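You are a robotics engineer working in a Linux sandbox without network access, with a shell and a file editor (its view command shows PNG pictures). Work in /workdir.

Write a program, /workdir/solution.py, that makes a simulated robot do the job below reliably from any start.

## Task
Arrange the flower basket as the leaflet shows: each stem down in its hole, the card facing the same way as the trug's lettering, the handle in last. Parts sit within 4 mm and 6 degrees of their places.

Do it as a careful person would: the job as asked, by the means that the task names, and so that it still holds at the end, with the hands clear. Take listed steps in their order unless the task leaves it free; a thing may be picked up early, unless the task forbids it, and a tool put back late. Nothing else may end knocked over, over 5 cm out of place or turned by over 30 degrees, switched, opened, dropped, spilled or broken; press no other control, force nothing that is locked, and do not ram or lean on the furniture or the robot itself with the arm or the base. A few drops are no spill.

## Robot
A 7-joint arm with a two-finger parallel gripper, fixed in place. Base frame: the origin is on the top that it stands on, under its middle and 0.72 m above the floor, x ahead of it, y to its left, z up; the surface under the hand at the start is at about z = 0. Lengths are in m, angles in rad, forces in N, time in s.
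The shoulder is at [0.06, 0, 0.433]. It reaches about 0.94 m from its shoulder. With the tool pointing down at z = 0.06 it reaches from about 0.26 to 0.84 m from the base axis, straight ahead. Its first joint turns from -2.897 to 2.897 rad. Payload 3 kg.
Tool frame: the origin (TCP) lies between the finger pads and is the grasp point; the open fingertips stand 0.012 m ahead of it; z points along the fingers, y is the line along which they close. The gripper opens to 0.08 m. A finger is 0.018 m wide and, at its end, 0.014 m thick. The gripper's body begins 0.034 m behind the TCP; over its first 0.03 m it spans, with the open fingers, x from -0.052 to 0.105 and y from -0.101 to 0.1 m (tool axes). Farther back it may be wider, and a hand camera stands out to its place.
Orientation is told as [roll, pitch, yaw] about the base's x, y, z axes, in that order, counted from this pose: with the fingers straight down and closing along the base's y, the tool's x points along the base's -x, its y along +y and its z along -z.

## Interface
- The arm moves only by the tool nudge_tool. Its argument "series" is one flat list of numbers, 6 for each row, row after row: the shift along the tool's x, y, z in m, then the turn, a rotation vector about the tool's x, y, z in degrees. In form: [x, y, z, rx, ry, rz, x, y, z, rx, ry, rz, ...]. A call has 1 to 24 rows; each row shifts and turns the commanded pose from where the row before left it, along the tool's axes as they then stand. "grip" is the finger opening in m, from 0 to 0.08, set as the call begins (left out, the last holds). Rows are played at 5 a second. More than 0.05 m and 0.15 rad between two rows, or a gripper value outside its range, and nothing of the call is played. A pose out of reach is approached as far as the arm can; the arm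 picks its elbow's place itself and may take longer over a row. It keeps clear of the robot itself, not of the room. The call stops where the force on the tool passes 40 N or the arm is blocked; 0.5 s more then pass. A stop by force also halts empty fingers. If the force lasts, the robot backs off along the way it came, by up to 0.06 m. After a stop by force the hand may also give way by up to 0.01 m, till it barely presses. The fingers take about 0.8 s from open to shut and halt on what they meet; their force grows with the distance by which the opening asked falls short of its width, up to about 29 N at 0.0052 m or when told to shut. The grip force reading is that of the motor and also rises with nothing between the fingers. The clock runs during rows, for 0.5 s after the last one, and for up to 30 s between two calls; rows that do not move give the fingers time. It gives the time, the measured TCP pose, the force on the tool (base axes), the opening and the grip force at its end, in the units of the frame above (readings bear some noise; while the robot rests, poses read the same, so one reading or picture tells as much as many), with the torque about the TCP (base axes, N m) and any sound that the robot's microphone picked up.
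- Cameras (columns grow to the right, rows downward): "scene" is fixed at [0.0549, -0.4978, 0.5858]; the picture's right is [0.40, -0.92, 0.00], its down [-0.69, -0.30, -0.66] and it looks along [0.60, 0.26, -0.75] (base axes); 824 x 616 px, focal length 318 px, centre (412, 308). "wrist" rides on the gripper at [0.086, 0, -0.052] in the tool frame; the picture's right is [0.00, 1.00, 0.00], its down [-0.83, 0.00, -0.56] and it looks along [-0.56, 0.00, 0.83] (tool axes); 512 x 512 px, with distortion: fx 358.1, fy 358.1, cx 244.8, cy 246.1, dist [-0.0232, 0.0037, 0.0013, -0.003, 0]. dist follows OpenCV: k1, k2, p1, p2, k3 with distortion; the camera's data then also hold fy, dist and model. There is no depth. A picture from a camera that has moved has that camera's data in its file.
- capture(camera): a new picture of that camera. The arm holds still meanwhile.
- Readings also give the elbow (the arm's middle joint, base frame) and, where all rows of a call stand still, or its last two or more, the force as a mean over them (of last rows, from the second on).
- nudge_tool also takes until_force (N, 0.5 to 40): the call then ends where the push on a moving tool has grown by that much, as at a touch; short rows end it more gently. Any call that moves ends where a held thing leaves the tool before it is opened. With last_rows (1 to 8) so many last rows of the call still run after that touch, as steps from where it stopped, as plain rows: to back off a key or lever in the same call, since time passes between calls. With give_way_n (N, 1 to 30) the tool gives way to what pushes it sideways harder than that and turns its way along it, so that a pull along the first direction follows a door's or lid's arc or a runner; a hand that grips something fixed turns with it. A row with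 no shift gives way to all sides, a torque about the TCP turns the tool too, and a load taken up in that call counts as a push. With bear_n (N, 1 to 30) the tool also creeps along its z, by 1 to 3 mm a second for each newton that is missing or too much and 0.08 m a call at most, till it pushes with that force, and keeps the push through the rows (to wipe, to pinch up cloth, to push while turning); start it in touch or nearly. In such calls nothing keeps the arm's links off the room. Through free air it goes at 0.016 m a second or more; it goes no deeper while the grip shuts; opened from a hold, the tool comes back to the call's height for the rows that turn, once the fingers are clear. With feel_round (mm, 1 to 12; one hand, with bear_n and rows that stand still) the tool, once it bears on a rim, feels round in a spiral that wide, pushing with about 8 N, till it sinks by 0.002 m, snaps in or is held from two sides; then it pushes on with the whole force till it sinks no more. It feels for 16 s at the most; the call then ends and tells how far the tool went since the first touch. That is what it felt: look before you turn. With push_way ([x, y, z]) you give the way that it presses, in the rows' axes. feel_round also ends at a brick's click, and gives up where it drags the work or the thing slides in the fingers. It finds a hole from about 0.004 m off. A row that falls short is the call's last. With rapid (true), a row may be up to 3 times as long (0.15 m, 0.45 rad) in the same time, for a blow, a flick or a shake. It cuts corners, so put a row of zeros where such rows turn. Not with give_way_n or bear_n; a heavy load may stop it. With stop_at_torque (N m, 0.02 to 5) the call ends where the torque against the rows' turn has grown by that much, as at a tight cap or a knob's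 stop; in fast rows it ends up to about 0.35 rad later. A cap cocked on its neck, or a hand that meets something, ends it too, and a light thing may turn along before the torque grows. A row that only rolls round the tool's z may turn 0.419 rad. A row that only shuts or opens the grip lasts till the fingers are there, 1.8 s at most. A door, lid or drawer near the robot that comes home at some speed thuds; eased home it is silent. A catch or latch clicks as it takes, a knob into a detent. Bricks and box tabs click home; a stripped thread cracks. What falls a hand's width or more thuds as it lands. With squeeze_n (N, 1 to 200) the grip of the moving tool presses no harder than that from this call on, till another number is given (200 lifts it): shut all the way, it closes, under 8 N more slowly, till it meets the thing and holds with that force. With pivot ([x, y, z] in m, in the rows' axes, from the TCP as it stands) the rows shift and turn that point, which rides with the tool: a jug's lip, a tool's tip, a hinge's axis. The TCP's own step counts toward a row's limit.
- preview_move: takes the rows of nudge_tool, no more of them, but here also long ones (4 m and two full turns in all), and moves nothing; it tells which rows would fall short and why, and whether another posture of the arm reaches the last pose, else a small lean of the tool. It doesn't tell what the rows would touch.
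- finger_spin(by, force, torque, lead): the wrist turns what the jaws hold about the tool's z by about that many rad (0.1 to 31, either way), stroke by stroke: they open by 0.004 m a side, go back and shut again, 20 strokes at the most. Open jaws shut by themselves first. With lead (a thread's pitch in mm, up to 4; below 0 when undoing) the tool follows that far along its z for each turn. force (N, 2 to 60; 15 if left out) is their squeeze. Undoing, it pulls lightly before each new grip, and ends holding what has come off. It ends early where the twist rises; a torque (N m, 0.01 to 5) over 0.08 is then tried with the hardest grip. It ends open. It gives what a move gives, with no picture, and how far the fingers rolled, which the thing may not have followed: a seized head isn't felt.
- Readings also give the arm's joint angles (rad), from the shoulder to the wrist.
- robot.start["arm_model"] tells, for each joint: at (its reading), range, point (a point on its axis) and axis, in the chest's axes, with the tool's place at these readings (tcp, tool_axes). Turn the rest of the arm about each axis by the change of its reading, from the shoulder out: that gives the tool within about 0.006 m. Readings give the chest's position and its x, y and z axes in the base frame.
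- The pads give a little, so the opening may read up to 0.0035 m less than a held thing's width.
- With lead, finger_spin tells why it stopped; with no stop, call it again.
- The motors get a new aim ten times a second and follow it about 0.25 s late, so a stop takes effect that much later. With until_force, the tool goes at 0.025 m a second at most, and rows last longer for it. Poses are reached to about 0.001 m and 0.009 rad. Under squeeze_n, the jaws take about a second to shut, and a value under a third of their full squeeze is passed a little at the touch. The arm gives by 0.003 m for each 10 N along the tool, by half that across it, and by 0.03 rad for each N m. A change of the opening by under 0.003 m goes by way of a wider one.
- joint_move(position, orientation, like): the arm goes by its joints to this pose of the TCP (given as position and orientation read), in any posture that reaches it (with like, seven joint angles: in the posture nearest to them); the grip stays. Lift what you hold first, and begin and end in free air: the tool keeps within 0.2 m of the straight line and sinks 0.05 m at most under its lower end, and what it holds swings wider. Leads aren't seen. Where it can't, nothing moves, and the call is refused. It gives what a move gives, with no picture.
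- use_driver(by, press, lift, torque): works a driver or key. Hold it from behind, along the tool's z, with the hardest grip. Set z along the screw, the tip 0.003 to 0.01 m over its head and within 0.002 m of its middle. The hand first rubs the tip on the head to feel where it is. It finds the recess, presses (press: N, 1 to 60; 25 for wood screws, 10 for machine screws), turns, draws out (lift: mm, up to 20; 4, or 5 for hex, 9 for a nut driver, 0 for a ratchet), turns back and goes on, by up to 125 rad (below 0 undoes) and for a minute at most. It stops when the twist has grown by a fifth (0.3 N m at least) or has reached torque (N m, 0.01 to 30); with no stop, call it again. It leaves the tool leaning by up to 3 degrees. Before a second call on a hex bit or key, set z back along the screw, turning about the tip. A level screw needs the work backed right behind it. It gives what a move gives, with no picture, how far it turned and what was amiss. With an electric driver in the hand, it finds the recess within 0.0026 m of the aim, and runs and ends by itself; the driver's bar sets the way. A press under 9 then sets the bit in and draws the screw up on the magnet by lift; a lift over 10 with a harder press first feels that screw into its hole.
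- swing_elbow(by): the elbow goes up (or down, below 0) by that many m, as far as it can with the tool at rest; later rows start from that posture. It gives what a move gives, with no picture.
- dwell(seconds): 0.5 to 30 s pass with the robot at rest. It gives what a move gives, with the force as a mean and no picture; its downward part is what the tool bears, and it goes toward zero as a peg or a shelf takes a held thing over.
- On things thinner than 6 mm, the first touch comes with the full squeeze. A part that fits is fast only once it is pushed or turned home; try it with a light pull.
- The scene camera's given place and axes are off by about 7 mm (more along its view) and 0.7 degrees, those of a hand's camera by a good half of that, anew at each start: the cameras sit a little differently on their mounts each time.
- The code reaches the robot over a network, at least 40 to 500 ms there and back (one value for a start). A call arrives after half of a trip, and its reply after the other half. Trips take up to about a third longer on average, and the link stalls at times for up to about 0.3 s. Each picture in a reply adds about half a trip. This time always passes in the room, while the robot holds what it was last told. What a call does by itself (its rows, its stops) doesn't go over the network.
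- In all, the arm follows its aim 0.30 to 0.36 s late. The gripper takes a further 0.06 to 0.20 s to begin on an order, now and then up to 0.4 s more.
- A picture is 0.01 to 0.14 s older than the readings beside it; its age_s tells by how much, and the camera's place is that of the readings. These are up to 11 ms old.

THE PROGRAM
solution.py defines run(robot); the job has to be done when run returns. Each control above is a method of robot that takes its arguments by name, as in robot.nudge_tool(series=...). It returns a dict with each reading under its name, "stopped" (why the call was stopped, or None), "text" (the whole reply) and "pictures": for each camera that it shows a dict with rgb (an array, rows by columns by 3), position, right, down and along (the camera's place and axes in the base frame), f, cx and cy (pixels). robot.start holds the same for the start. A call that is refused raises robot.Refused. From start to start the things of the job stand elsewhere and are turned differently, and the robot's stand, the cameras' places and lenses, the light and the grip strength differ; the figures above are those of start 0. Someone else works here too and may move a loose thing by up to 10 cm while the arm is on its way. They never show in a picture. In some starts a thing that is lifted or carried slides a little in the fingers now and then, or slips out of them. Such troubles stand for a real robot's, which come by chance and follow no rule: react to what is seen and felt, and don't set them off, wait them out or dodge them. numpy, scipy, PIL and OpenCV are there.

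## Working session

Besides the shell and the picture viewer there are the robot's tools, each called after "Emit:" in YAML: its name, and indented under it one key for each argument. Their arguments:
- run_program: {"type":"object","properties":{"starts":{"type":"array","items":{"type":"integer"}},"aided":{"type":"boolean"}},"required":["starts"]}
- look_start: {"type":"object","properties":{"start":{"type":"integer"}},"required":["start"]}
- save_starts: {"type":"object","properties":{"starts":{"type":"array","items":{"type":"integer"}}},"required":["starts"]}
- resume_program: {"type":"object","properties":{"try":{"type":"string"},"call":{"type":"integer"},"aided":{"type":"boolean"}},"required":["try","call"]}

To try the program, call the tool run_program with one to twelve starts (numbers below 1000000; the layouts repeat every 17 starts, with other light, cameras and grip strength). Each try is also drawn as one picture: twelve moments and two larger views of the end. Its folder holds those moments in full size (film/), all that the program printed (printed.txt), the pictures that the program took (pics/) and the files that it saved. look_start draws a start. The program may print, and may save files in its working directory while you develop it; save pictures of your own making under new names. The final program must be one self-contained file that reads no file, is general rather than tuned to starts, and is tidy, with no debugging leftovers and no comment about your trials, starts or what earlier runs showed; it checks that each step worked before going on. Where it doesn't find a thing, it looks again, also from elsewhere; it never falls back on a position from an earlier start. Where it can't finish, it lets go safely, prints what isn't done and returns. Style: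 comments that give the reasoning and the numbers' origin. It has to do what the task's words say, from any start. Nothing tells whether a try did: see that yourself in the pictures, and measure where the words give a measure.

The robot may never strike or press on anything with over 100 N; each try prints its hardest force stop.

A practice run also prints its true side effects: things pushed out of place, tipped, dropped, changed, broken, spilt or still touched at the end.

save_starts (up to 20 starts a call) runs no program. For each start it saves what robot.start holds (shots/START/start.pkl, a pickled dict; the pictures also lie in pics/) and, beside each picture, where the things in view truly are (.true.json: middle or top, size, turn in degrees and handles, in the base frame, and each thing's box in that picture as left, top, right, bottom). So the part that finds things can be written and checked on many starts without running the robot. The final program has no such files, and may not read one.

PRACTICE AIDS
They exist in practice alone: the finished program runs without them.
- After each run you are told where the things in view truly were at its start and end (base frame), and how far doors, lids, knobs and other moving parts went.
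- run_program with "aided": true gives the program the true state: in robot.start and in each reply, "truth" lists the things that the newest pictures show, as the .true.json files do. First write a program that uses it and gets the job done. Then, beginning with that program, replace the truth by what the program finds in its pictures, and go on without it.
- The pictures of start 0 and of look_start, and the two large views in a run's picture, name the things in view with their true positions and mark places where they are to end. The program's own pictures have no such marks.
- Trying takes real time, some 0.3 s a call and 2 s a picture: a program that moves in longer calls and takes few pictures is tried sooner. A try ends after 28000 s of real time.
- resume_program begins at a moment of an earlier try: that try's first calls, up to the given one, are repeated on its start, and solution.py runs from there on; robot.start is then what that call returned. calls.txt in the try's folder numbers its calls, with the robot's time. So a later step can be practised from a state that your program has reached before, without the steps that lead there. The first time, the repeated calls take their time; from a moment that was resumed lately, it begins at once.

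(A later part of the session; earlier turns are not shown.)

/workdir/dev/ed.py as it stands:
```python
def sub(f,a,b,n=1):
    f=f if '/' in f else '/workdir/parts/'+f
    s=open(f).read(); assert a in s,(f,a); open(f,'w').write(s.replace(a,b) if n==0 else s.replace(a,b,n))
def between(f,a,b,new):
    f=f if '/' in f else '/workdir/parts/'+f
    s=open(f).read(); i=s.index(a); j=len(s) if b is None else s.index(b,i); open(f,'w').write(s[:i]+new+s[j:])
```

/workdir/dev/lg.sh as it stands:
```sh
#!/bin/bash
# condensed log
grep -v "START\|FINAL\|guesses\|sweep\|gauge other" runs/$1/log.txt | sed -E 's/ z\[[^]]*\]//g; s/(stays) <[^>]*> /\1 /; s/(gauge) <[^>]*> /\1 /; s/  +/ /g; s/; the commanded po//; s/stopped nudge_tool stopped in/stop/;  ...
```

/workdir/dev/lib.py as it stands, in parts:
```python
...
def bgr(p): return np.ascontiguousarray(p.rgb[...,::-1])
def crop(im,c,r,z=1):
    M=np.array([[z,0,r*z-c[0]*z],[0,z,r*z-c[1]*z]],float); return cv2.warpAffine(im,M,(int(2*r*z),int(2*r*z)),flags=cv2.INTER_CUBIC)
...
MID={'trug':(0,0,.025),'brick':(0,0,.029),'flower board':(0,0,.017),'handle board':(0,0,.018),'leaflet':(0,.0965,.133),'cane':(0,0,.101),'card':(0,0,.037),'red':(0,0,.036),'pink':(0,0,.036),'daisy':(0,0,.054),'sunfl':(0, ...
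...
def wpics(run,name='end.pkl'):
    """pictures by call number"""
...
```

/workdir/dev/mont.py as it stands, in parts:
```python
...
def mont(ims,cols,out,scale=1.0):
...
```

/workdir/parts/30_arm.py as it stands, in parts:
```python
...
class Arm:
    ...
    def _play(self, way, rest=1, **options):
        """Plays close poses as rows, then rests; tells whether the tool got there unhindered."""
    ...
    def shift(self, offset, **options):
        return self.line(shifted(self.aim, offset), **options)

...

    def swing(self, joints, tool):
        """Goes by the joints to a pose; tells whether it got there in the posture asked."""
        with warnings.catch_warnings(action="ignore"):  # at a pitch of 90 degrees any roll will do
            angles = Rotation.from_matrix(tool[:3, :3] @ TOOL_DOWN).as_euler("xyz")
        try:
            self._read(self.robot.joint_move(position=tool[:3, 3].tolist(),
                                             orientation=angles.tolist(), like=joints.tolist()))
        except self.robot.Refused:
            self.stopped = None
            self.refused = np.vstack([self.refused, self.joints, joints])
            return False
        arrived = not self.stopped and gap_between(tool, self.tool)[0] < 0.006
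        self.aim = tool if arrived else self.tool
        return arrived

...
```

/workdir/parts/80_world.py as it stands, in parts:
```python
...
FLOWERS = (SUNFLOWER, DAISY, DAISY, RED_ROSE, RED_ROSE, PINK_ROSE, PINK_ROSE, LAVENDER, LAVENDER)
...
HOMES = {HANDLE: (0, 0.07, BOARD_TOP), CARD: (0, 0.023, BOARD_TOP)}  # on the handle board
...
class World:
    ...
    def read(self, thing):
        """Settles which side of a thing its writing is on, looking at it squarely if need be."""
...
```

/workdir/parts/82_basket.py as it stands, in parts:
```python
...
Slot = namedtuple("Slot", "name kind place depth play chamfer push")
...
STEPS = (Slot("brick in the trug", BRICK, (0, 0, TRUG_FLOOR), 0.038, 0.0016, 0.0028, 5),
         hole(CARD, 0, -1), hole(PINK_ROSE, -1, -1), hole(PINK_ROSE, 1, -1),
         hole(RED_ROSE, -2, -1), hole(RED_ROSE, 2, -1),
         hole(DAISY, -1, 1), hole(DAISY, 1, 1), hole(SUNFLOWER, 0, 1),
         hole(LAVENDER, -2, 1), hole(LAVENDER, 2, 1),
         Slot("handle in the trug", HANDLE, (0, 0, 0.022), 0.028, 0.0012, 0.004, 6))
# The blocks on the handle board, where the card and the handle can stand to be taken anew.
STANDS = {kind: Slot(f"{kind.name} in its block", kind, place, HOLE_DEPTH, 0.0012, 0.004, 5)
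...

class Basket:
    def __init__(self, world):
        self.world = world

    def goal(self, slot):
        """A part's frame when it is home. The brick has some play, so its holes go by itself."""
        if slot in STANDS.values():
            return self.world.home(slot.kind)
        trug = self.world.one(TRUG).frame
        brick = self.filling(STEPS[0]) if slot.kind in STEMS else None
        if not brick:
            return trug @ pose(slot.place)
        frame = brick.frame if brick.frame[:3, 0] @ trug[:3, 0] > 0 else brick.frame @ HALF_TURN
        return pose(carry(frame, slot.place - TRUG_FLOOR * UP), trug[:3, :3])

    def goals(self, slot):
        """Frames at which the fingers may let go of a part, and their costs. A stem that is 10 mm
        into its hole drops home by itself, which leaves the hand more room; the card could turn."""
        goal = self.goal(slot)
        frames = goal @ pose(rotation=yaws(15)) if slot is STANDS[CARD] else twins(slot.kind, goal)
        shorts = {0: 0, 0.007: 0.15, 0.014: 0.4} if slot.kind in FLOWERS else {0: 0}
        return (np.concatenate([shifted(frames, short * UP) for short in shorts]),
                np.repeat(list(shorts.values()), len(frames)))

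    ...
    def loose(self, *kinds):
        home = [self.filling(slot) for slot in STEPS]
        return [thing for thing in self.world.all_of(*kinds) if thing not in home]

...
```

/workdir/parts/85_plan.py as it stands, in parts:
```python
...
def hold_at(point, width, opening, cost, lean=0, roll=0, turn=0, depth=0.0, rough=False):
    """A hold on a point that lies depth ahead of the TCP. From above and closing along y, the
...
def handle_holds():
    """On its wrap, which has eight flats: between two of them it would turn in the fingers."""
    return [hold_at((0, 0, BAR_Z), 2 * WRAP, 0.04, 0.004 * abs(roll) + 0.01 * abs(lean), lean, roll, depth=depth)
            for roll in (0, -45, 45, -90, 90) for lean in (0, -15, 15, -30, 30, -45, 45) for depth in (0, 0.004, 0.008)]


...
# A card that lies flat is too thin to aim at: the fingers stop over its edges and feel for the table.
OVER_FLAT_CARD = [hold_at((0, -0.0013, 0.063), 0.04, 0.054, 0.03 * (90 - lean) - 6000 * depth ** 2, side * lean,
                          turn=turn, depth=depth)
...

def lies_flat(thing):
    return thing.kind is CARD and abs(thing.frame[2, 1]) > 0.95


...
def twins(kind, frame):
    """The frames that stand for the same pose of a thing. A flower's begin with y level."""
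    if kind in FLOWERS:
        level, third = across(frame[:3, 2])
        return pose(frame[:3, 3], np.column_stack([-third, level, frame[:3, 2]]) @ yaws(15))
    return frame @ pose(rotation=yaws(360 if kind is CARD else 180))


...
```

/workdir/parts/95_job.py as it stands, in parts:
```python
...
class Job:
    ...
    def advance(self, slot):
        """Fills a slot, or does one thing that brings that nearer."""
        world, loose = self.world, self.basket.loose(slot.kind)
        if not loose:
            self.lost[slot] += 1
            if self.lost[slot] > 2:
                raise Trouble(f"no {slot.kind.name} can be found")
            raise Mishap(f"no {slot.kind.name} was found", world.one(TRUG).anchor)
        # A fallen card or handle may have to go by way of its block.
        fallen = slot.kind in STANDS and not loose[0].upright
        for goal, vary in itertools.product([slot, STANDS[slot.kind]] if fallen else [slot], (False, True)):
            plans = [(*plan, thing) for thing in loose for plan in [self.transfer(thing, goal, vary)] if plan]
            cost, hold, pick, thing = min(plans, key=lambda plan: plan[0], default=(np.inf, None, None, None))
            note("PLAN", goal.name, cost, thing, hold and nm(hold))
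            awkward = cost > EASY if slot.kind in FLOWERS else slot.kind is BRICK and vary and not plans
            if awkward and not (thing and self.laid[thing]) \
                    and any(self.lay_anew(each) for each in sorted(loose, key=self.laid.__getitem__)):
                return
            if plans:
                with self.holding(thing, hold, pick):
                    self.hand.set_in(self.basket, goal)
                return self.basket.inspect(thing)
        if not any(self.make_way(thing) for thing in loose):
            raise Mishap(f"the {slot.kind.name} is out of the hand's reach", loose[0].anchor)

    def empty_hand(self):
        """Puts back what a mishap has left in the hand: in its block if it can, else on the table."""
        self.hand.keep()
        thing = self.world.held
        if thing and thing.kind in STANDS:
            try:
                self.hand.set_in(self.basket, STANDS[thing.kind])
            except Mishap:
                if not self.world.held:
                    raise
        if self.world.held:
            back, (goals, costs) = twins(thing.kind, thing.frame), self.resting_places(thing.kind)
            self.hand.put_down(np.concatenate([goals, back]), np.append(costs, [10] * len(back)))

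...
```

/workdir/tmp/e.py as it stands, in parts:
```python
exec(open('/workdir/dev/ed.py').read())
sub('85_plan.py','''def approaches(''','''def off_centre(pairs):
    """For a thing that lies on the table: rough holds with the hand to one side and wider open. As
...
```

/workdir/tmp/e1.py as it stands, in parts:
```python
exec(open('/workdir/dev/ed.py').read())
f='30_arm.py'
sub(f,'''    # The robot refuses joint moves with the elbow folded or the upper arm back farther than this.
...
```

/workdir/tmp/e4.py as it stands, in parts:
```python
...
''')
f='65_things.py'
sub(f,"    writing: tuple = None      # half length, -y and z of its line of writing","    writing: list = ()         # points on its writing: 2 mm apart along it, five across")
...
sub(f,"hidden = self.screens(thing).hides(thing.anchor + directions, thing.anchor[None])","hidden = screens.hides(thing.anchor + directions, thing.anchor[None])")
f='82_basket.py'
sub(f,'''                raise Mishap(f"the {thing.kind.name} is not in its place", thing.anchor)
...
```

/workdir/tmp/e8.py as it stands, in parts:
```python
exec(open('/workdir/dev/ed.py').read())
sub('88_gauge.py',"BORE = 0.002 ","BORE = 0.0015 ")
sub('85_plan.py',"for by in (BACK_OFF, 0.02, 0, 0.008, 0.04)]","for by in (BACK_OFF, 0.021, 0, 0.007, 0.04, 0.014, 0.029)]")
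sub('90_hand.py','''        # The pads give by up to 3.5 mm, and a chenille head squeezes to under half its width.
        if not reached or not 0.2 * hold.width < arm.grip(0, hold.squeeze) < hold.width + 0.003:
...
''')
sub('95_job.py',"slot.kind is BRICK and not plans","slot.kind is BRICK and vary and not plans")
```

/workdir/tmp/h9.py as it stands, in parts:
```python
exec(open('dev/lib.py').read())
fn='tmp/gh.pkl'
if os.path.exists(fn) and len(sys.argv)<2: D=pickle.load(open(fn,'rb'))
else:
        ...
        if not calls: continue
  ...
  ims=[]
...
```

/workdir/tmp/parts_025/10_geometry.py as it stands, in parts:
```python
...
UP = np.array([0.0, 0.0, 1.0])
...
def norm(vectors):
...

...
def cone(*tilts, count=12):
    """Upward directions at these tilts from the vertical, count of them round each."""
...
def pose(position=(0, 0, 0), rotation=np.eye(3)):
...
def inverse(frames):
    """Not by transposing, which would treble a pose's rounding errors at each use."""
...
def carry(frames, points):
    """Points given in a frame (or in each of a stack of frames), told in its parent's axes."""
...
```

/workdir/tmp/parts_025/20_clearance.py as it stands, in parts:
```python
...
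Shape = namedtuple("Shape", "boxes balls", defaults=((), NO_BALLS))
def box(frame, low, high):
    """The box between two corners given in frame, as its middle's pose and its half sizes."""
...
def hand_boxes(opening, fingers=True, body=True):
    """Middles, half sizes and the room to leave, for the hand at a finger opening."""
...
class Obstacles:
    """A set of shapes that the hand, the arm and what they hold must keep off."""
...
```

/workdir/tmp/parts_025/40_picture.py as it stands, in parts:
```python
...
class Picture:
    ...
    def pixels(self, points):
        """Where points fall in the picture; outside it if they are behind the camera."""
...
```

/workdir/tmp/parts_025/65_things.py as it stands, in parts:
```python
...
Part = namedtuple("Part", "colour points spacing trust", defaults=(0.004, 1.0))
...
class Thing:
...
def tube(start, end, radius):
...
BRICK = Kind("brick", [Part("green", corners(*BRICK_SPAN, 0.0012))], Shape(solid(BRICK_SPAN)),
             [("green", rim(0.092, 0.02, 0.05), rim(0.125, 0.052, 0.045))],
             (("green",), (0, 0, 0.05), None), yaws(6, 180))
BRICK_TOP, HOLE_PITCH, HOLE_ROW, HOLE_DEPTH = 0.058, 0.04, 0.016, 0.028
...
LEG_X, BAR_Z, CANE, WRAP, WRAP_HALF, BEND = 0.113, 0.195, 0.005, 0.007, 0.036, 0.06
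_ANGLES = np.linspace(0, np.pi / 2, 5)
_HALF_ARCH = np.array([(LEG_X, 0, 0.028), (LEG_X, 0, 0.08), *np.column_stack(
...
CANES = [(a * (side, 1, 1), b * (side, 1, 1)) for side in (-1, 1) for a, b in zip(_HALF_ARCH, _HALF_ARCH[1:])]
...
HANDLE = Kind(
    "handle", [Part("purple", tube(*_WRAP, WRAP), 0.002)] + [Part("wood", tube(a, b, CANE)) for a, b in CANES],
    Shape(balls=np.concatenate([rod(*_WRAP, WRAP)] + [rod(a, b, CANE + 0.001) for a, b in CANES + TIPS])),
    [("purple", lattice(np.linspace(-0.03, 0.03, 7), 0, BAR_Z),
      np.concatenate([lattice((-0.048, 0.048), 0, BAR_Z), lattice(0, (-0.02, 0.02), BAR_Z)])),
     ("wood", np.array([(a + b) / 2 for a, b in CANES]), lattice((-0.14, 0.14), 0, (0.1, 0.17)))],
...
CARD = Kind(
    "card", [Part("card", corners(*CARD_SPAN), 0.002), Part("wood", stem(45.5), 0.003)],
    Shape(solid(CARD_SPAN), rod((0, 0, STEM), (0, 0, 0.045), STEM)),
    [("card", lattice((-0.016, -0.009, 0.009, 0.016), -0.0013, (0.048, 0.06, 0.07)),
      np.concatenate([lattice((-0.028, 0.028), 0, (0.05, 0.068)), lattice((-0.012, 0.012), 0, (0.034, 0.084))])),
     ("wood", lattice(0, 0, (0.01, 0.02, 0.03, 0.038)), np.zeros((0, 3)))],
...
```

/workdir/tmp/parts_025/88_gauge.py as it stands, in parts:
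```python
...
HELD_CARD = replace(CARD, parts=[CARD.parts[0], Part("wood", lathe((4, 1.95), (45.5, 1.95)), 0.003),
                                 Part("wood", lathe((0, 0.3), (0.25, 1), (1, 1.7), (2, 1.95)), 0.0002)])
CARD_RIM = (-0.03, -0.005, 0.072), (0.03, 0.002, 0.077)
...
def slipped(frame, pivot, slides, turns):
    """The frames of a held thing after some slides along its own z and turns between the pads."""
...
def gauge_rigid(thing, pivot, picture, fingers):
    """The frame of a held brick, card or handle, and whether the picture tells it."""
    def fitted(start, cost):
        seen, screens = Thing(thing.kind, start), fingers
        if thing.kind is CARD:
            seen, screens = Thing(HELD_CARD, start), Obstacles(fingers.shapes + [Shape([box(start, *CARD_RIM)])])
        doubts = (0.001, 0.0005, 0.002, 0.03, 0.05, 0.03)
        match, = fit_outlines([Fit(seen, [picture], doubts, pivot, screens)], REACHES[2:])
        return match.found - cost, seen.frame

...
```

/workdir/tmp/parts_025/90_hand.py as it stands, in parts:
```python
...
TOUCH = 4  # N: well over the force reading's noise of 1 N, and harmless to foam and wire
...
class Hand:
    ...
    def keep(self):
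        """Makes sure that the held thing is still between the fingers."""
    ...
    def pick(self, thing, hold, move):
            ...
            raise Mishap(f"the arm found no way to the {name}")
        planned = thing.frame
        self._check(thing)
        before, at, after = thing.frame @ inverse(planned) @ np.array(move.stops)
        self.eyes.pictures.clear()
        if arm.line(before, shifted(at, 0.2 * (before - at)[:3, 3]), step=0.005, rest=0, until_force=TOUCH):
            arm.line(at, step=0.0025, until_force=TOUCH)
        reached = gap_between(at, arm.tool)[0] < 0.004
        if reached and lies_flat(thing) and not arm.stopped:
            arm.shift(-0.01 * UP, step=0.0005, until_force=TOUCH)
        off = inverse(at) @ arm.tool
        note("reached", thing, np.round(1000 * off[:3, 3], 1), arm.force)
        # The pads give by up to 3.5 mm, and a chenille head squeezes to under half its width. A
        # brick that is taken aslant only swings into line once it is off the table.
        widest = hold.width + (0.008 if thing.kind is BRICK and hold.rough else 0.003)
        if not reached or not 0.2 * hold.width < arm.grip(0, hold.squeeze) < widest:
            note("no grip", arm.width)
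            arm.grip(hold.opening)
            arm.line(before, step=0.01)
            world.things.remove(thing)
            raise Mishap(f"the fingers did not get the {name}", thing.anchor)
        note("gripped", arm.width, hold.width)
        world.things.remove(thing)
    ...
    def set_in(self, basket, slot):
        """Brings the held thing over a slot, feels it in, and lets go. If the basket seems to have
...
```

```bash
cd /workdir; grep -H "MISHAP" runs/0{19,2?}_*/log.txt | sed -E 's/runs\///; s/\/log.txt:\[[0-9]*\|/ /; s/\|[0-9]*\] MISHAP//' | awk '{k=$1; $1=""; a[k]=a[k] ";" $0} END{for(k in a) print k, substr(a[k],1,260)}' | sort; ls -d runs/0{19,2?}_* | cut -c6-8 | uniq -c; dev/lg.sh 025_start77 175 | grep -v "rows \[\|went \[\|POSTURE\|follow\|big <" | sed -n '/PLAN card/,$p' | head -70
```

```text
019_start51 ; 663 the card slipped out; 812 no brick was found; 905 no brick was found
019_start52 ; 708 there is no room to set the card down as it is held; 708 there is no room to set the card down as it is held; 708 there is no room to set the card down as it is held; 708 there is no room to set the card down as it is held; 708 there is no room to set th
019_start53 ; 254 the brick is no longer where it was; 269 the brick is out of the hand's reach; 284 the brick is out of the hand's reach; 291 the brick is out of the hand's reach; 298 the brick is out of the hand's reach; 306 the brick is out of the hand's reach; 314 the
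019_start54 ; 310 the brick slipped out; 365 the brick did not go into its place; 365 there is no room to set the brick down as it is held; 365 there is no room to set the brick down as it is held; 365 there is no room to set the brick down as it is held; 365 there is no 
019_start57 ; 284 the card did not go into its place; 284 there is no room to set the card down as it is held; 284 there is no room to set the card down as it is held; 284 there is no room to set the card down as it is held; 284 there is no room to set the card down as it
019_start58 ; 515 the brick did not go into its place
019_start60 ; 224 the arm found no way to the brick; 253 the arm found no way to the brick; 284 the arm found no way to the brick; 315 the arm found no way to the brick; 346 the arm found no way to the brick; 346 the brick is out of the hand's reach; 346 the brick is out 
019_start61 ; 622 the card is not in its place; 750 no brick was found; 847 no brick was found
019_start66 ; 625 the brick did not go into its place; 1017 the brick did not go into its place; 1017 there is no room to set the brick down as it is held; 1017 there is no room to set the brick down as it is held; 1017 there is no room to set the brick down as it is held
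019_start72 ; 427 the pink rose did not come free
024_start60 ; 181 the fingers did not get the brick; 240 the fingers did not get the brick; 292 the fingers did not get the brick; 330 the fingers did not get the brick; 365 the fingers did not get the brick; 428 the fingers did not get the brick; 492 the fingers did not 
025_start73 ; 736 the trug is no longer where it was
025_start75 ; 537 the pink rose is no longer where it was; 639 there is no room to set the red rose down as it is held
025_start76 ; 182 the brick slipped out; 352 the pink rose slipped out; 537 the red rose is no longer where it was
025_start77 ; 446 the card slipped out; 566 there is no room to set the card down as it is held; 627 the fingers did not get the card; 687 the fingers did not get the card; 731 the card is out of the hand's reach; 739 the card is out of the hand's reach; 744 the card is o
025_start81 ; 500 the red rose slipped out; 651 the red rose is no longer where it was; 1216 the handle did not go into its place
025_start83 ; 517 the pink rose is out of the hand's reach; 532 the pink rose is out of the hand's reach; 544 the pink rose is out of the hand's reach; 556 the pink rose is out of the hand's reach; 568 the pink rose is out of the hand's reach; 581 the pink rose is out of 
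025_start84 ; 496 the red rose is out of the hand's reach; 765 the daisy is no longer where it was
     12 019
      1 020
      1 021
      1 022
      1 023
      8 024
     12 025
[147|311|39] PLAN card in hole 3 of the front row 0.764 <card [ 0.214 -0.275 0.045] err[-0.2 0.1 -0. ] dtilt-1 dyaw-0.2> 9/w40/z66/o58
[152|325|40] stays <card [ 0.214 -0.275 0.045] err[-0.2 0.2 -0.1] dtilt-1 dyaw-0.3> 1 0.608 0.806 8.74e-05
[154|331|40] reached <card [ 0.214 -0.275 0.045] err[-0.2 0.2 -0.1] dtilt-1 dyaw-0.3> [0.1 0.4 0.4] [ 0.2 -0.1 -0.1]
[155|334|40] gripped 0.0392 0.04
[163|384|84] no route [ 1.995 0.257 -1.538 2.969 0.801 0.152 0.405] [ 1.9802 0.2954 -1.4915 2.9531 0.93 0.183 0.3112]
[169|445|96] stop row 13: the held thing left the toolse is now the measured on [-0.2, -0.1, -1.0]
[169|445|96] SOUND ['heard: thud']
[170|446|96] MISHAP the card slipped out
[176|456|97] stays <flower board [0.61 0.268 0.017] err[ 0.4 -0.2 -0. ] dtilt0 dyaw-0.0> 2 0.964 0.97 0.000439
[176|456|97] stays <sunflower [0.348 0.306 0.015] err[-0.3 0.8 0.4] dtilt-0> 3 0.522 1 0.00488
[176|456|97] stays <red rose [0.333 0.238 0.015] err[-1.2 -0.1 -0. ] dtilt-0> 3 0.597 1 0.00251
[176|456|97] stays <pink rose [0.508 0.268 0.044] err[0.3 0.2 0.2] dtilt-1> 2 0.698 1 0.000293
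[176|456|98] stays <daisy [0.524 0.389 0.015] err[ 0.7 0.3 -0.5] dtilt-0> 3 0.813 1 0.000244
[184|480|99] settle <card [ 0.214 -0.275 0.045] FALSE? dtilt-86 dyaw-124.9> 2 0.136 0.212 [-0.08 0.26 0.23]
[190|495|100] settle <card [0.293 0.256 0.006] err[0.6 0.3 0.5] dtilt-5 dyaw179.9> 2 0.956 0.94 [0.83 0.83 0.29]
[190|495|101] front <card [0.293 0.256 0.006] err[0.6 0.3 0.5] dtilt-5 dyaw179.9> -4
[190|495|101] PLAN card in hole 3 of the front row inf None None
[190|495|101] PLAN card in hole 3 of the front row inf None None
[190|495|101] PLAN card in its block inf None None
[190|495|101] PLAN card in its block inf None None
[190|495|102] LAY ANEW <red rose [0.333 0.238 0.015] err[-1.2 -0.1 -0. ] dtilt-0> -90/w4/z34/o20 0.864
[193|502|102] stays <red rose [0.334 0.238 0.015] err[ 0.5 -0.2 -0. ] dtilt-0> 1 0.881 1 0.00185
[195|507|102] reached <red rose [0.334 0.238 0.015] err[ 0.5 -0.2 -0. ] dtilt-0> [-0.4 -0.7 -0.2] [0.8 0.1 0.2]
[196|509|102] gripped 0.0013 0.004
[208|537|104] settle <red rose [0.553 0.5 0.015] err[ 0.8 0.1 -0. ] dtilt0> 2 0.749 0.928 [ 0.76 0.68 -0.06 0.64 0.86 0.64 0.86]
[208|537|104] PLAN card in hole 3 of the front row 1.67 <card [0.293 0.256 0.006] err[0.6 0.3 0.5] dtilt-5 dyaw-0.1> -75/w40/z63/o54
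[211|544|104] stays <card [0.293 0.257 0.005] err[1. 0.5 0.5] dtilt-5 dyaw-1.2> 1 0.626 1 0.00134
[214|554|104] stop row 17: touch [0.9, -1.1, 1.3]
[214|554|104] reached <card [0.293 0.257 0.005] err[1. 0.5 0.5] dtilt-5 dyaw-1.2> [ 1.3 -1.3 6.3] [ 0.9 -1.1 1.3]
[215|556|104] gripped 0.0388 0.04
[219|566|105] gauge rigid 1 1
[219|566|105] gauge <card [0.28 0.14 0.19] err[-0.4 -0.4 1.1] dtilt-1 dyaw0.3> [0.3 0. 1.4] [-0.6 -5.4 0.8] 0.0388
[219|566|105] MISHAP there is no room to set the card down as it is held
[231|605|108] settle <card [0.287 0.166 0.005] err[-0. 0. 1.2] dtilt-0 dyaw-0.1> 2 0.927 0.787 [0.67 0.09 0.02]
[231|605|108] front <card [0.287 0.166 0.005] err[-0. 0. 1.2] dtilt-0 dyaw-0.1> 2
[231|605|108] PLAN card in hole 3 of the front row 1.85 <card [0.287 0.166 0.005] err[-0. 0. 1.2] dtilt-0 dyaw-0.1> -75/w40/z63/o54
[234|612|109] stays <card [0.287 0.165 0.005] err[ 0.2 -0.9 1.2] dtilt-0 dyaw0.3> 1 0.66 1 0.00109
[237|621|109] stop row 9: touchs [0.2, 0.1, 0.2]
[237|621|109] reached <card [0.287 0.165 0.005] err[ 0.2 -0.9 1.2] dtilt-0 dyaw0.3> [ 0.7 -0. 2.1] [0.2 0.1 0.2]
[238|623|109] no grip 0
[240|627|109] MISHAP the fingers did not get the card
[245|637|109] stays <trug [0.374 0.046 0.025] err[0.6 0.3 0. ] dtilt0 dyaw0.2> 2 0.806 0.977 0.000161
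[245|637|109] stays <brick [0.374 0.045 0.041] err[ 0.1 0.3 -0. ] dtilt0 dyaw0.2> 2 0.892 0.688 0.000407
[252|653|111] settle <card [ 0.214 -0.275 0.045] FALSE? dtilt-96 dyaw-134.4> 2 0.136 0.186 [-0.11 0.24 0.23]
[256|663|111] settle <card [0.298 0.162 0.006] err[0.2 0.5 2.3] dtilt-2 dyaw-179.5> 2 0.95 0.99 [0.88 0.86 0.04]
[256|663|111] front <card [0.298 0.162 0.006] err[0.2 0.5 2.3] dtilt-2 dyaw-179.5> -3
[256|663|111] PLAN card in hole 3 of the front row 1.93 <card [0.298 0.162 0.006] err[0.2 0.5 2.3] dtilt-2 dyaw0.5> -75/w40/z63/o54
[259|672|112] stays <card [0.298 0.162 0.006] err[0.4 0.7 2.2] dtilt-2 dyaw1.2> 1 0.592 1 0.000651
[262|681|112] stop row 12: touch [0.2, 0.0, 0.8]
[262|681|112] reached <card [0.298 0.162 0.006] err[0.4 0.7 2.2] dtilt-2 dyaw1.2> [1.9 0.1 4.3] [0.2 0. 0.8]
[263|682|112] no grip 0
[265|687|112] MISHAP the fingers did not get the card
[270|696|112] stays <trug [0.374 0.046 0.025] err[0.7 0.1 0. ] dtilt0 dyaw0.2> 2 0.882 1 0.000276
[270|696|112] stays <brick [0.374 0.045 0.041] err[0.2 0.5 0. ] dtilt0 dyaw0.4> 2 0.693 0.517 0.000704
[277|718|114] settle <card [ 0.214 -0.275 0.045] FALSE? dtilt-96 dyaw-124.0> 2 0.137 0.206 [-0.07 0.25 0.24]
[283|731|115] settle <card [0.308 0.156 0.005] err[ 0.2 -0. 1. ] dtilt-8 dyaw179.7> 2 0.956 0.879 [0.77 0.65 0.2 ]
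[283|731|115] front <card [0.308 0.156 0.005] err[ 0.2 -0. 1. ] dtilt-8 dyaw179.7> -4
[283|731|115] PLAN card in hole 3 of the front row inf None None
[283|731|115] PLAN card in hole 3 of the front row inf None None
[283|731|115] PLAN card in its block inf None None
[283|731|115] PLAN card in its block inf None None
[283|731|116] MISHAP the card is out of the hand's reach
[288|739|116] stays <trug [0.374 0.046 0.025] err[1.1 0.1 0. ] dtilt0 dyaw0.2> 2 0.987 0.864 0.000404
[288|739|116] stays <brick [0.374 0.045 0.041] err[0.4 0.3 0. ] dtilt0 dyaw0.2> 2 0.963 0.542 0.000435
[288|739|116] stays <pink rose [0.509 0.268 0.044] err[0.6 0.1 0.2] dtilt-0> 2 0.886 1 0.00043
[288|739|116] stays <card [0.308 0.156 0.005] err[0.3 0.1 0.9] dtilt-8 dyaw0.1> 2 0.965 1 0.000309
[288|739|116] PLAN card in hole 3 of the front row inf None None
[288|739|116] PLAN card in hole 3 of the front row inf None None
[288|739|116] PLAN card in its block inf None None
[288|739|116] PLAN card in its block inf None None
```

```bash
cd /workdir; cat parts/20_clearance.py | head -80; sed -n 1,110p parts/72_search.py
```

```text
# ---------------------------------------------------------------------------------------------
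# Clearance. Things are boxes and balls; the hand is boxes along its own axes, the arm balls.
# ---------------------------------------------------------------------------------------------

NO_BALLS = np.zeros((0, 4))
Shape = namedtuple("Shape", "boxes balls", defaults=((), NO_BALLS))


def box(frame, low, high):
    """The box between two corners given in frame, as its middle's pose and its half sizes."""
    low, high = np.asarray(low, float), np.asarray(high, float)
    return frame @ pose((low + high) / 2), np.abs(high - low) / 2


def rod(start, end, radius):
    """A round bar as a row of balls (x, y, z, radius), a radius apart."""
    count = int(np.ceil(norm(np.subtract(end, start)) / radius)) + 1
    return np.column_stack([np.linspace(start, end, count), np.full(count, radius)])


def bounds(balls):
    """The middle and the radius of one ball round them all."""
    middle = balls[:, :3].mean(0)
    return middle, (norm(balls[:, :3] - middle) + balls[:, 3]).max()


def carry_balls(frame, balls):
    return np.column_stack([carry(frame, balls[:, :3]), balls[:, 3]])


# The hand as (low corner, high corner, room to leave), in the tool's axes. The spans are the
# data sheet's, split into parts as the scene camera shows them. The arm tracks to 1 mm and
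# 0.01 rad, so the room grows from 1.5 mm at the fingers to 10 mm at the wrist.
HAND_PARTS = (
    ((-0.023, -0.102, -0.060), (0.023, 0.102, -0.034), 0.004),   # body, finger side
    ((-0.032, -0.104, -0.125), (0.032, 0.104, -0.060), 0.006),   # body, flange side, cable
    ((-0.053, -0.020, -0.082), (-0.020, 0.020, -0.042), 0.004),  # box on its back
    ((0.074, -0.014, -0.082), (0.110, 0.014, -0.044), 0.004),    # camera
    ((0.020, -0.007, -0.100), (0.080, 0.007, -0.064), 0.004),    # camera's boom
    ((-0.046, -0.097, -0.150), (0.046, 0.046, -0.098), 0.008),   # last link with its buttons
    ((-0.046, -0.046, -0.260), (0.046, 0.046, -0.150), 0.010),   # wrist
)
# A finger as (half width, thickness, from z, to z): it thickens toward its root.
FINGER_PARTS = ((0.009, 0.0145, -0.009, 0.012), (0.010, 0.021, -0.020, -0.009),
                (0.0105, 0.027, -0.036, -0.020))
FINGER_ROOM = 0.0015
ARM_ROOM = 0.015
# The robot's own stand, as the scene camera shows it: foot, plate, the base's back, mast, and
# the base's round column.
STAND = Shape([box(np.eye(4), (-0.140, -0.125, 0.00), (0.125, 0.140, 0.07)),
               box(np.eye(4), (-0.200, -0.140, 0.07), (0.153, 0.218, 0.10)),
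               box(np.eye(4), (-0.100, -0.097, 0.10), (0.050, 0.097, 0.20)),
               box(np.eye(4), (-0.190, 0.130, 0.10), (-0.110, 0.210, 1.20))],
              np.linspace((0.06, 0, 0.11, 0.078), (0.06, 0, 0.45, 0.06), 12))


def slab(height):
    """All that is under a height."""
    return Shape([box(np.eye(4), (-3, -3, -1), (3, 3, height))])


def hand_boxes(opening, fingers=True, body=True):
    """Middles, half sizes and the room to leave, for the hand at a finger opening."""
    parts = list(HAND_PARTS) if body else []
    if fingers:
        parts += [((-half, side * opening / 2, low), (half, side * (opening / 2 + thick), high),
                   FINGER_ROOM) for side in (-1, 1) for half, thick, low, high in FINGER_PARTS]
    low, high, room = (np.array(column, float) for column in zip(*parts))
    return (low + high) / 2, np.abs(high - low) / 2, room


def outside(offsets, halves):
    """Signed distance from boxes, of points told from their middles along their axes."""
    excess = np.abs(offsets) - halves
    return norm(np.maximum(excess, 0)) + np.minimum(excess.max(-1), 0)


def boxes_apart(frames, halves, middles, own_halves):
    """Widest gap over the 15 separating axes between boxes at frames (n) and each of some


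# ---------------------------------------------------------------------------------------------
# Searching pictures for a kind of thing.
# ---------------------------------------------------------------------------------------------


def evidence(pictures, colour, points):
    """How well points fit a colour, over the pictures that show them; near ones count more."""
    total, count = np.zeros(points.shape[:-1]), np.zeros(points.shape[:-1])
    for picture in pictures:
        pixels = picture.pixels(points)
        weight = picture.sample(picture.clear, pixels) * np.minimum(picture.scale(points) / 700, 2)
        total += weight * picture.sample(picture.mask(colour), pixels)
        count += weight
    # What one picture alone shows is less sure than what several agree on.
    return (total + 0.05) / (count + 0.25)


def score(kind, frames, pictures):
    """Near 1 for a pose that fits the pictures well; near 0 if any of the marks does not."""
    total = 1.0
    for colour, inner, outer in kind.marks:
        fit = evidence(pictures, colour, carry(frames, np.concatenate([inner, outer])))
        spilt = fit[..., len(inner):].sum(-1) / max(len(outer), 1)
        total *= np.maximum(fit[..., :len(inner)].mean(-1) - spilt, 0) + 0.02
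    return total ** (1 / len(kind.marks))


def showing(pictures, points, within=0.9):
    """The pictures that have a point, or any of several, in view: nearest first."""
    middle = np.reshape(points, (-1, 3)).mean(0)
    near = [each for each in pictures if each.shows(each.pixels(points)).any() and norm(each.eye - middle) < within]
    return sorted(near, key=lambda each: norm(each.eye - middle))


def climb(kind, frame, pictures):
    """The best pose near a frame and its score, by random trials in ever smaller steps."""
    chance, anchor = np.random.default_rng(0), pose(kind.anchor[1])
    steps = (0.003,) * 3 + (0.06,) * 3 if kind.anchor[2] else (0.006, 0.006, 0, 0, 0, 0.04)
    for size in (1, 1, 0.7, 0.5, 0.35, 0.25):
        trials = chance.normal(size=(120, 6)) * steps * size
        trials[0] = 0
        frames = frame @ anchor @ pose(trials[:, :3], spin(trials[:, 3:])) @ inverse(anchor)
        scores = score(kind, frames, pictures)
        frame = frames[scores.argmax()]
    return scores.max(), frame


def blob_seeds(kind, pictures, possible):
    """Places where several pictures agree on a patch of the anchor's colour and size."""
    colours, anchor, radius = kind.anchor
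    heights, found = np.arange(0.005, anchor[2] + 0.06, 0.005), [np.zeros((0, 3))]
    for picture, colour in itertools.product(pictures, colours):
        patches = cv2.morphologyEx(picture.mask(colour) & picture.clear, cv2.MORPH_CLOSE, disc(2))
        _, _, stats, middles = cv2.connectedComponentsWithStats((patches > 127).astype(np.uint8))
        for area, ray in zip(stats[1:, 4], picture.rays(middles[1:])):
            if ray[2] < -0.3 and area > 12:
                places = picture.eye + ray * ((heights - picture.eye[2]) / ray[2])[:, None]
                size = area / (np.pi * (radius * picture.scale(places)) ** 2)
                found.append(places[(size > 0.04) & (size < 5)])
    places = np.concatenate(found)
    places = places[possible(places)]
    probes = places[:, None] + np.concatenate([0.3 * radius * cone(1.5, count=4), 2.2 * radius * cone(1.5, count=8)])
    fit = sum(evidence(pictures, colour, probes) for colour in colours)
    # Something of the same colour may lie close by on one side.
    return best_apart(places, fit[:, :4].mean(1) - np.sort(fit[:, 4:])[:, :6].mean(1), 0.2, 0.022, 14)


def best_apart(places, scores, level, apart, most):
    """The best-scoring places, no two of them nearer than apart."""
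    chosen, scores = [], scores.copy()
    while len(chosen) < most and scores.max(initial=0) > level:
        chosen.append(places[scores.argmax()])
        scores[norm(places - chosen[-1]) < apart] = 0
    return chosen


def search(kind, pictures, possible):
    """Things of a kind that the pictures show, each with its score, best first."""
    colours, anchor, radius = kind.anchor
    if radius:
        groups = [seed[None] for seed in blob_seeds(kind, pictures, possible)]
    else:
        # A big thing stands flat: try it on every second cell that has its colour on it or next to it.
        places = GROUND + anchor[2] * UP
        coloured = ndimage.binary_dilation(sum(evidence(pictures, colour, places) for colour in colours) > 0.5)
        places = places[::2, ::2][coloured[::2, ::2]]
        places = places[possible(places)]
        if not len(places):
            return []
        rough = replace(kind, marks=[(colour, inner[::2], outer[::2]) for colour, inner, outer in kind.marks])
        scores = np.max([score(rough, pose(places - turn @ anchor, turn), pictures)
                         for turn in kind.turns[::2]], 0)
        groups = [places[norm(places - seed) < 0.03] for seed in best_apart(places, scores, 0.2, 0.06, 5)]
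    found = []
    for places in groups:
        near = showing(pictures, places[0] if radius else places[0] + 0.1 * cone(np.pi / 2))[:6]
        frames = pose(places[:, None] - kind.turns @ anchor, kind.turns).reshape(-1, 4, 4)
        frames = frames[frames[:, 2, 3] > -0.006]
        if near and len(frames):
            fit, frame = climb(kind, frames[score(kind, frames, near).argmax()], near)
            found.append((fit, Thing(kind, frame)))
    chosen = []
    for fit, thing in sorted(found, key=lambda each: -each[0]):
        if all(norm(thing.anchor - other.anchor) > 1.5 * (radius or 0.08) for _, other in chosen):
            chosen.append((fit, thing))
    return chosen
```

```bash
cd /workdir; export OMP_NUM_THREADS=1; python3 - <<'E'
exec(open('/workdir/dev/ed.py').read())
# handle model
sub('65_things.py','_ANGLES = np.linspace(0, np.pi / 2, 5)','_ANGLES = np.linspace(0, np.pi / 2, 6)')
sub('85_plan.py','''    """On its wrap, which has eight flats: between two of them it would turn in the fingers."""
    return [hold_at((0, 0, BAR_Z), 2 * WRAP, 0.04, 0.004 * abs(roll) + 0.01 * abs(lean), lean, roll, depth=depth)
            for roll in (0, -45, 45, -90, 90) for lean in (0, -15, 15, -30, 30, -45, 45) for depth in (0, 0.004, 0.008)]''',
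'''    """On its wrap, which has eight flats: between two of them it would turn in the fingers. With the
    camera raised by 33 degrees it sees the end of a bend, which tells best how the handle hangs."""
    return [hold_at((0, 0, BAR_Z), 2 * WRAP, 0.04, 0.008 * abs(roll) + cost, lean, roll, depth=depth)
            for roll in (0, -45, 45, -90, 90) for depth in (0, 0.004, 0.008)
            for lean, cost in ((-33, 0), (-45, 0.2), (-15, 0.3 if roll else 1.2), (0, 0.4 if roll else 1.5), (15, 2.5))]''')
sub('88_gauge.py','''BORE = ''','''# The held handle is seen edge on, so the ends of its wrap and the knuckles of its bends matter most.
HELD_HANDLE = replace(HANDLE, parts=[
    *(Part("purple", tube((a, 0, BAR_Z), (b, 0, BAR_Z), 0.0074), spacing)
      for a, b, spacing in ((-0.0365, -0.035, 0.0002), (-0.035, 0.035, 0.004), (0.035, 0.0365, 0.0002))),
    *(Part("wood", tube(0.9 * a + 0.1 * b, 0.1 * a + 0.9 * b, CANE)) for a, b in CANES),
    *(Part("wood", a + CANE * cone(*np.linspace(0, np.pi, 9), count=16), 0.0004) for a, _ in CANES if a[2] > 0.15)])
BORE = ''')
sub('88_gauge.py','''        seen, screens = Thing(thing.kind, start), fingers
        if thing.kind is CARD:
            seen, screens = Thing(HELD_CARD, start), Obstacles(fingers.shapes + [Shape([box(start, *CARD_RIM)])])
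''','''        seen = Thing({CARD: HELD_CARD, HANDLE: HELD_HANDLE}.get(thing.kind, thing.kind), start)
        screens = Obstacles(fingers.shapes + [Shape([box(start, *CARD_RIM)])] * (thing.kind is CARD))
''')
# stands
between('82_basket.py','# The blocks on the handle board','class Basket','''# Where the card and the handle can be stood up to be taken anew.
IN_BLOCK = {kind: Slot(f"{kind.name} in its block", kind, place, HOLE_DEPTH, 0.0012, 0.004, 5)
            for kind, place in HOMES.items()}
STANDS = {CARD: [STEPS[1]._replace(name="card in its hole, facing any way"), IN_BLOCK[CARD]], HANDLE: [IN_BLOCK[HANDLE]]}


''')
sub('82_basket.py','if slot in STANDS.values():','if slot in IN_BLOCK.values():')
sub('82_basket.py','''if slot is STANDS[CARD] else twins(slot.kind, goal)
        shorts = {0: 0, 0.007: 0.15, 0.014: 0.4} if slot.kind in FLOWERS else {0: 0}''','''if slot in STANDS[CARD] else twins(slot.kind, goal)
        shorts = {0: 0, 0.007: 0.15, 0.014: 0.4} if slot.kind in FLOWERS or slot in STANDS[CARD] else {0: 0}''')
sub('95_job.py','''        # A fallen card or handle may have to go by way of its block.
        fallen = slot.kind in STANDS and not loose[0].upright
        for goal, vary in itertools.product([slot, STANDS[slot.kind]] if fallen else [slot], (False, True)):''','''        # A fallen card or handle may have to be stood up first.
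        goals = [slot] + STANDS.get(slot.kind, []) * (not loose[0].upright)
        for goal, vary in itertools.product(goals, (False, True)):''')
sub('95_job.py','''slot.kind is BRICK and vary and not plans''','''goal is goals[-1] and vary and not plans''')
sub('95_job.py','''        """Puts back what a mishap has left in the hand: in its block if it can, else on the table."""
        self.hand.keep()
        thing = self.world.held
        if thing and thing.kind in STANDS:
            try:
                self.hand.set_in(self.basket, STANDS[thing.kind])
''','''        """Puts back what a mishap has left in the hand: standing if it can, else on the table."""
        self.hand.keep()
        thing = self.world.held
        for stand in STANDS.get(thing and thing.kind, [])[::-1]:
            try:
                return self.hand.set_in(self.basket, stand)
''')
# flat card
between('85_plan.py','OVER_FLAT_CARD = ','def lies_flat','''OVER_FLAT_CARD = [hold_at((0, -0.0013, 0.061), 0.04, 0.056, -6000 * depth ** 2, side * lean, turn=turn, depth=depth)
                  for turn in (90, 270) for lean in (90, 96, 83, 75) for side in (1, -1) for depth in (0.014, 0.017)]


''')
sub('85_plan.py','''        askew = rough and not thing.upright and hold.opening - hold.width < 0.01 if is_flower \\
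            else thing.kind is CARD and thin
        for angle in (0, 0.38, -0.38, 0.76, -0.76)[:5 if askew else 1]:
            wider = (0.022 if hold.width < 0.025 else 0.008) * np.tan(abs(angle))
''','''        askew = rough and not thing.upright and hold.opening - hold.width < 0.01 if is_flower \\
            else thing.kind is CARD and thin
        steps = 2 * askew
        if lies_flat(thing):  # the more the hand leans, the less of the pads reaches down to it
            hold, steps = hold._replace(cost=hold.cost + 6 * norm((thing.frame @ hold.tool)[:2, 2])), 3 * rough
        for angle in 0.38 * np.arange(-steps, steps + 1):
            wider = (0.022 if hold.width < 0.025 else 0.008) * min(np.tan(abs(angle)), 1)
''')
sub('30_arm.py','''    def swing(self, joints, tool):''','''    def bear(self, force):
        """Creeps along the fingers for 2.4 s, till they press with a force."""
        self._play(self.aim[None], rest=11, bear_n=force)
        self.aim = self.tool

    def swing(self, joints, tool):''')
sub('90_hand.py','''        if reached and lies_flat(thing) and not arm.stopped:
            arm.shift(-0.01 * UP, step=0.0005, until_force=TOUCH)
''','''        if reached and lies_flat(thing):
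            arm.bear(TOUCH / 2)
''')
sub('90_hand.py','''        # brick that is taken aslant only swings into line once it is off the table.
        widest = hold.width + (0.008 if thing.kind is BRICK and hold.rough else 0.003)''','''        # brick or a card that is taken askew may stay so.
        widest = hold.width + (0.01 if hold.rough and thing.kind not in FLOWERS else 0.003)''')
E
grep -n "STANDS" parts/*.py | cut -c1-170; grep -n "def cone" -A8 parts/10_geometry.py; cat tmp/g1.py
cat > tmp/k2.py <<'E'
exec(open('tmp/h9.py').read())
rng=np.random.default_rng(0)
for r,c,p,f,t in D:
    g=inverse(f)@p.tool; lean=np.degrees(np.arcsin(g[2,0]/max(abs(g[1,1]),.5)))
    if lean<-5: continue
    m,h,_=hand_boxes(p.width,body=False); fingers=Obstacles([Shape(list(zip(p.tool@pose(m),h)))]); p.clear[:]=255
    pivot=pose((0,0,BAR_Z),g[:3,:3]); out=[]
    for sl,tu in ((0,0),(0.004,0.06),(0.002,-0.1),(0.008,0.2)):
        f0=slipped(f,pivot,np.array([sl]),np.array([tu]))[0]; t0=time.process_time()
        fr,ok=gauge_rigid(Thing(HANDLE,f0),pivot,p,fingers); out.append(str(np.round(1000*(carry(fr,MID['cane'])-t[0]['centre'])@f[:3,:3],1))+'!'*(not ok))
    print(r,c,np.round(g[:3,2],2),'prior',np.round(1000*(carry(f,MID['cane'])-t[0]['centre'])@f[:3,:3],1),*out,'%.1fs'%(time.process_time()-t0))
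E
python3 -W ignore tmp/k2.py
```

```text
parts/82_basket.py:31:STANDS = {CARD: [STEPS[1]._replace(name="card in its hole, facing any way"), IN_BLOCK[CARD]], HANDLE: [IN_BLOCK[HANDLE]]}
parts/82_basket.py:53:        frames = goal @ pose(rotation=yaws(15)) if slot in STANDS[CARD] else twins(slot.kind, goal)
parts/82_basket.py:54:        shorts = {0: 0, 0.007: 0.15, 0.014: 0.4} if slot.kind in FLOWERS or slot in STANDS[CARD] else {0: 0}
parts/95_job.py:84:        releases = [(0.001, 0, 0), (DROP, 0, 1)] + [(0.001, 0.5, 2), (0.001, 1, 4)] * (kind in STANDS)
parts/95_job.py:152:        goals = [slot] + STANDS.get(slot.kind, []) * (not loose[0].upright)
parts/95_job.py:172:        for stand in STANDS.get(thing and thing.kind, [])[::-1]:
41:def cone(*tilts, count=12):
42-    """Upward directions at these tilts from the vertical, count of them round each."""
43-    round_about = heading(np.arange(count) * 2 * np.pi / count)
44-    return np.concatenate([np.cos(tilt) * UP + np.sin(tilt) * round_about if tilt else UP[None]
45-                           for tilt in tilts])
46-
47-
48-def spin(vectors):
49-    """The rotation matrices of rotation vectors."""
exec(open('dev/lib.py').read())
K=KINDS[sys.argv[1]]; fn='tmp/g_%s.pkl'%K.name
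if os.path.exists(fn) and len(sys.argv)<3: D=pickle.load(open(fn,'rb'))
else:
    D=[]
    for d in sorted(glob.glob('runs/'+sys.argv[2])):
        calls=[int(l[1:].split('|')[0]) for l in open(d+'/log.txt') if 'gauge <'+K.name in l]
        if not calls: continue
        P,W=wpics(d[5:])
        for c in calls[:2]:
            t=[t for t in P[c].truth if {'handle':'cane'}.get(K.name,K.name) in t['name']][:1]
            D.append((d[5:],c,P[c],held_thing(P[c],K).frame,t))
    pickle.dump(D,open(fn,'wb'))
N=[]
def note(*w): N.append(np.round(w[1:],2))
ims=[]; t0=time.process_time()
for r,c,p,f,t in D:
    grasp=inverse(f)@p.tool; pivot=pose((0,-0.0013,0.066) if K is CARD else grasp[:3,3],grasp[:3,:3])
    middles, halves, _ = hand_boxes(p.width, body=False)
    fingers = Obstacles([Shape(list(zip(p.tool @ pose(middles), halves)))]); out=[]; ax=int(K is CARD)
    for k,(dx,dz,a) in enumerate([(0,0,0),(-.004,-.001,0),(0,0,0.08),(0,0.006,-0.08),(0,-0.005,0),(0,0,.2),(0.002,0.003,-.25),(0.005,-0.008,.5)]):
        f0=f@pivot@pose((dx,0,dz),spin((0,a,0)))@inverse(pivot)
        g,sure=gauge_rigid(Thing(K,f0),pivot,p,fingers)
        e=1000*(carry(g,MID[{'handle':'cane'}.get(K.name,K.name)])-t[0]['centre'])@f[:3,:3]
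        out.append('%4.1f,%4.1f,%4.1f%s'%(e[ax],e[2],np.degrees(turn_of((inverse(f@pivot)@g@pivot)[:3,:3])[1]),' ?'[not sure]))
        if k==0: first=N[-1-(K is BRICK):]; ims.append(zoom(p,Thing(K,g),300))
    print(r[9:],'|'.join(out),*first)
print(time.process_time()-t0)
mont(ims,4,'tmp/v1.png')
025_start73 541 [ 0.   -0.71 -0.71] prior [ 0.2 -0.2 -0.3] [-0.2 -0.4 -0.6] [-0.1 -0.3 -0.6] [ 0.1 -0.6 -0.7] [-0.1 -0.4 -0.5] 11.0s
025_start75 536 [-0.26 -0.   -0.97] prior [ 0.6 -0.5  0. ] [ 1.9 -0.   0.4] [ 2.9 -0.1  1.7] [4.8 0.7 2.1] [ 0.6 -0.6  0.9] 9.4s
025_start76 541 [-0.26  0.   -0.97] prior [ 5.3 -0.1  0. ] [0.6 0.1 0.7] [2.3 0.7 2.2] [4.5 0.8 2.9] [-0.7  0.2  1.3] 7.9s
025_start79 500 [-0.26 -0.   -0.97] prior [0.6 0.1 0.3] [ 1.2 -0.   0.2] [2.4 0.1 1.7] [4.4 0.3 2.1] [0.1 0.1 0.5] 7.7s
025_start80 501 [ 0.   -0.71 -0.71] prior [ 0.4 -0.2  0.5] [-0.4  0.3  1.4] [ 2.  -1.2  3.9] [ 1.7 -0.4  3.3] [ 2.5 -0.5  4.5] 7.2s
025_start80 519 [ 0.   -0.71 -0.71] prior [ 0.7 -0.1  0.1] [-0.5  0.3  0.9] [ 1.3 -0.4  2.8] [ 1.2 -0.4  2.1] [-0.7  0.5  1.1] 7.9s
025_start82 441 [-0.26  0.   -0.97] prior [8.3 0.3 1.5] [-3.   1.2  0.5] [ 4.5 -0.   4.5] [7.5 0.2 5.3] [-5.   1.6  1.7] 7.1s
025_start82 484 [-0.26  0.   -0.97] prior [5.7 0.4 1.3] [-3.1  0.5  0.3] [ 4.  -0.   4.2] [6.4 0.2 5.1] [ 3.7 -0.1  5.1] 0.1s
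025_start84 552 [-0.5  -0.   -0.87] prior [-0.2 -0.1 -0.4] [-1.5 -0.1 -0.2] [-0.1 -0.5  2.4] [-2.4  0.1 -1.9] [ 0.9 -0.6  5.2] 8.6s
```

```bash
cd /workdir; export OMP_NUM_THREADS=1; cat > tmp/k3.py <<'E'
exec(open('dev/lib.py').read())
P,W=wpics('025_start77'); ims=[]
for c in (190,231,256,283):
    t=[t for t in P[c].truth if 'card' in t['name']][0]; print(c,{k:t[k] for k in t if k not in('name','box')})
    ims.append(crop(bgr(P[c]),P[c].pixels(np.array(t['centre'])),75,2.5))
mont(ims,4,'tmp/a.png')
E
python3 -W ignore tmp/k3.py; sed -n '/^def tell_front/,/^def /p' parts/72_search.py
```

```text
190 {'centre': [0.292, 0.256, 0.005], 'size': [0.04, 0.005, 0.074], 'yaw': -23.0, 'tilt': 86, 'foot_top_z': [-0.005, 0.015]}
231 {'centre': [0.287, 0.166, 0.004], 'size': [0.04, 0.005, 0.074], 'yaw': 0.0, 'tilt': 96, 'foot_top_z': [-0.002, 0.01]}
256 {'centre': [0.298, 0.161, 0.004], 'size': [0.04, 0.005, 0.074], 'yaw': -13.0, 'tilt': 96, 'foot_top_z': [-0.002, 0.01]}
283 {'centre': [0.308, 0.156, 0.004], 'size': [0.04, 0.005, 0.074], 'yaw': -25.0, 'tilt': 96, 'foot_top_z': [-0.002, 0.01]}
def tell_front(thing, pictures, screens):
    """Turns a thing's frame so that its writing is on the -y side, if the pictures settle that;
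    tells whether they do. It takes 550 pixels to the metre to show the writing."""
    votes = 0
    for sign, frame in ((1, thing.frame), (-1, thing.frame @ HALF_TURN)):
        points = carry(frame, thing.kind.writing)
        for picture in pictures:
            pixels = picture.pixels(points)
            facing = -frame[:3, 1] @ unit(picture.eye - points[0]) * picture.scale(points[0])
            if facing > 550 and picture.shows(pixels).all() and screens.hides(picture.eye[None], points).mean() < 0.1:
                colours = picture.sample(cv2.GaussianBlur(picture.rgb, (0, 0), 0.7), pixels)
                votes += sign * inked(thing.kind, colours.reshape(-1, 5, 3))
    note("front", thing, votes)
    if votes < -0.4:
        thing.frame = thing.frame @ HALF_TURN
    return abs(votes) > 0.4
```

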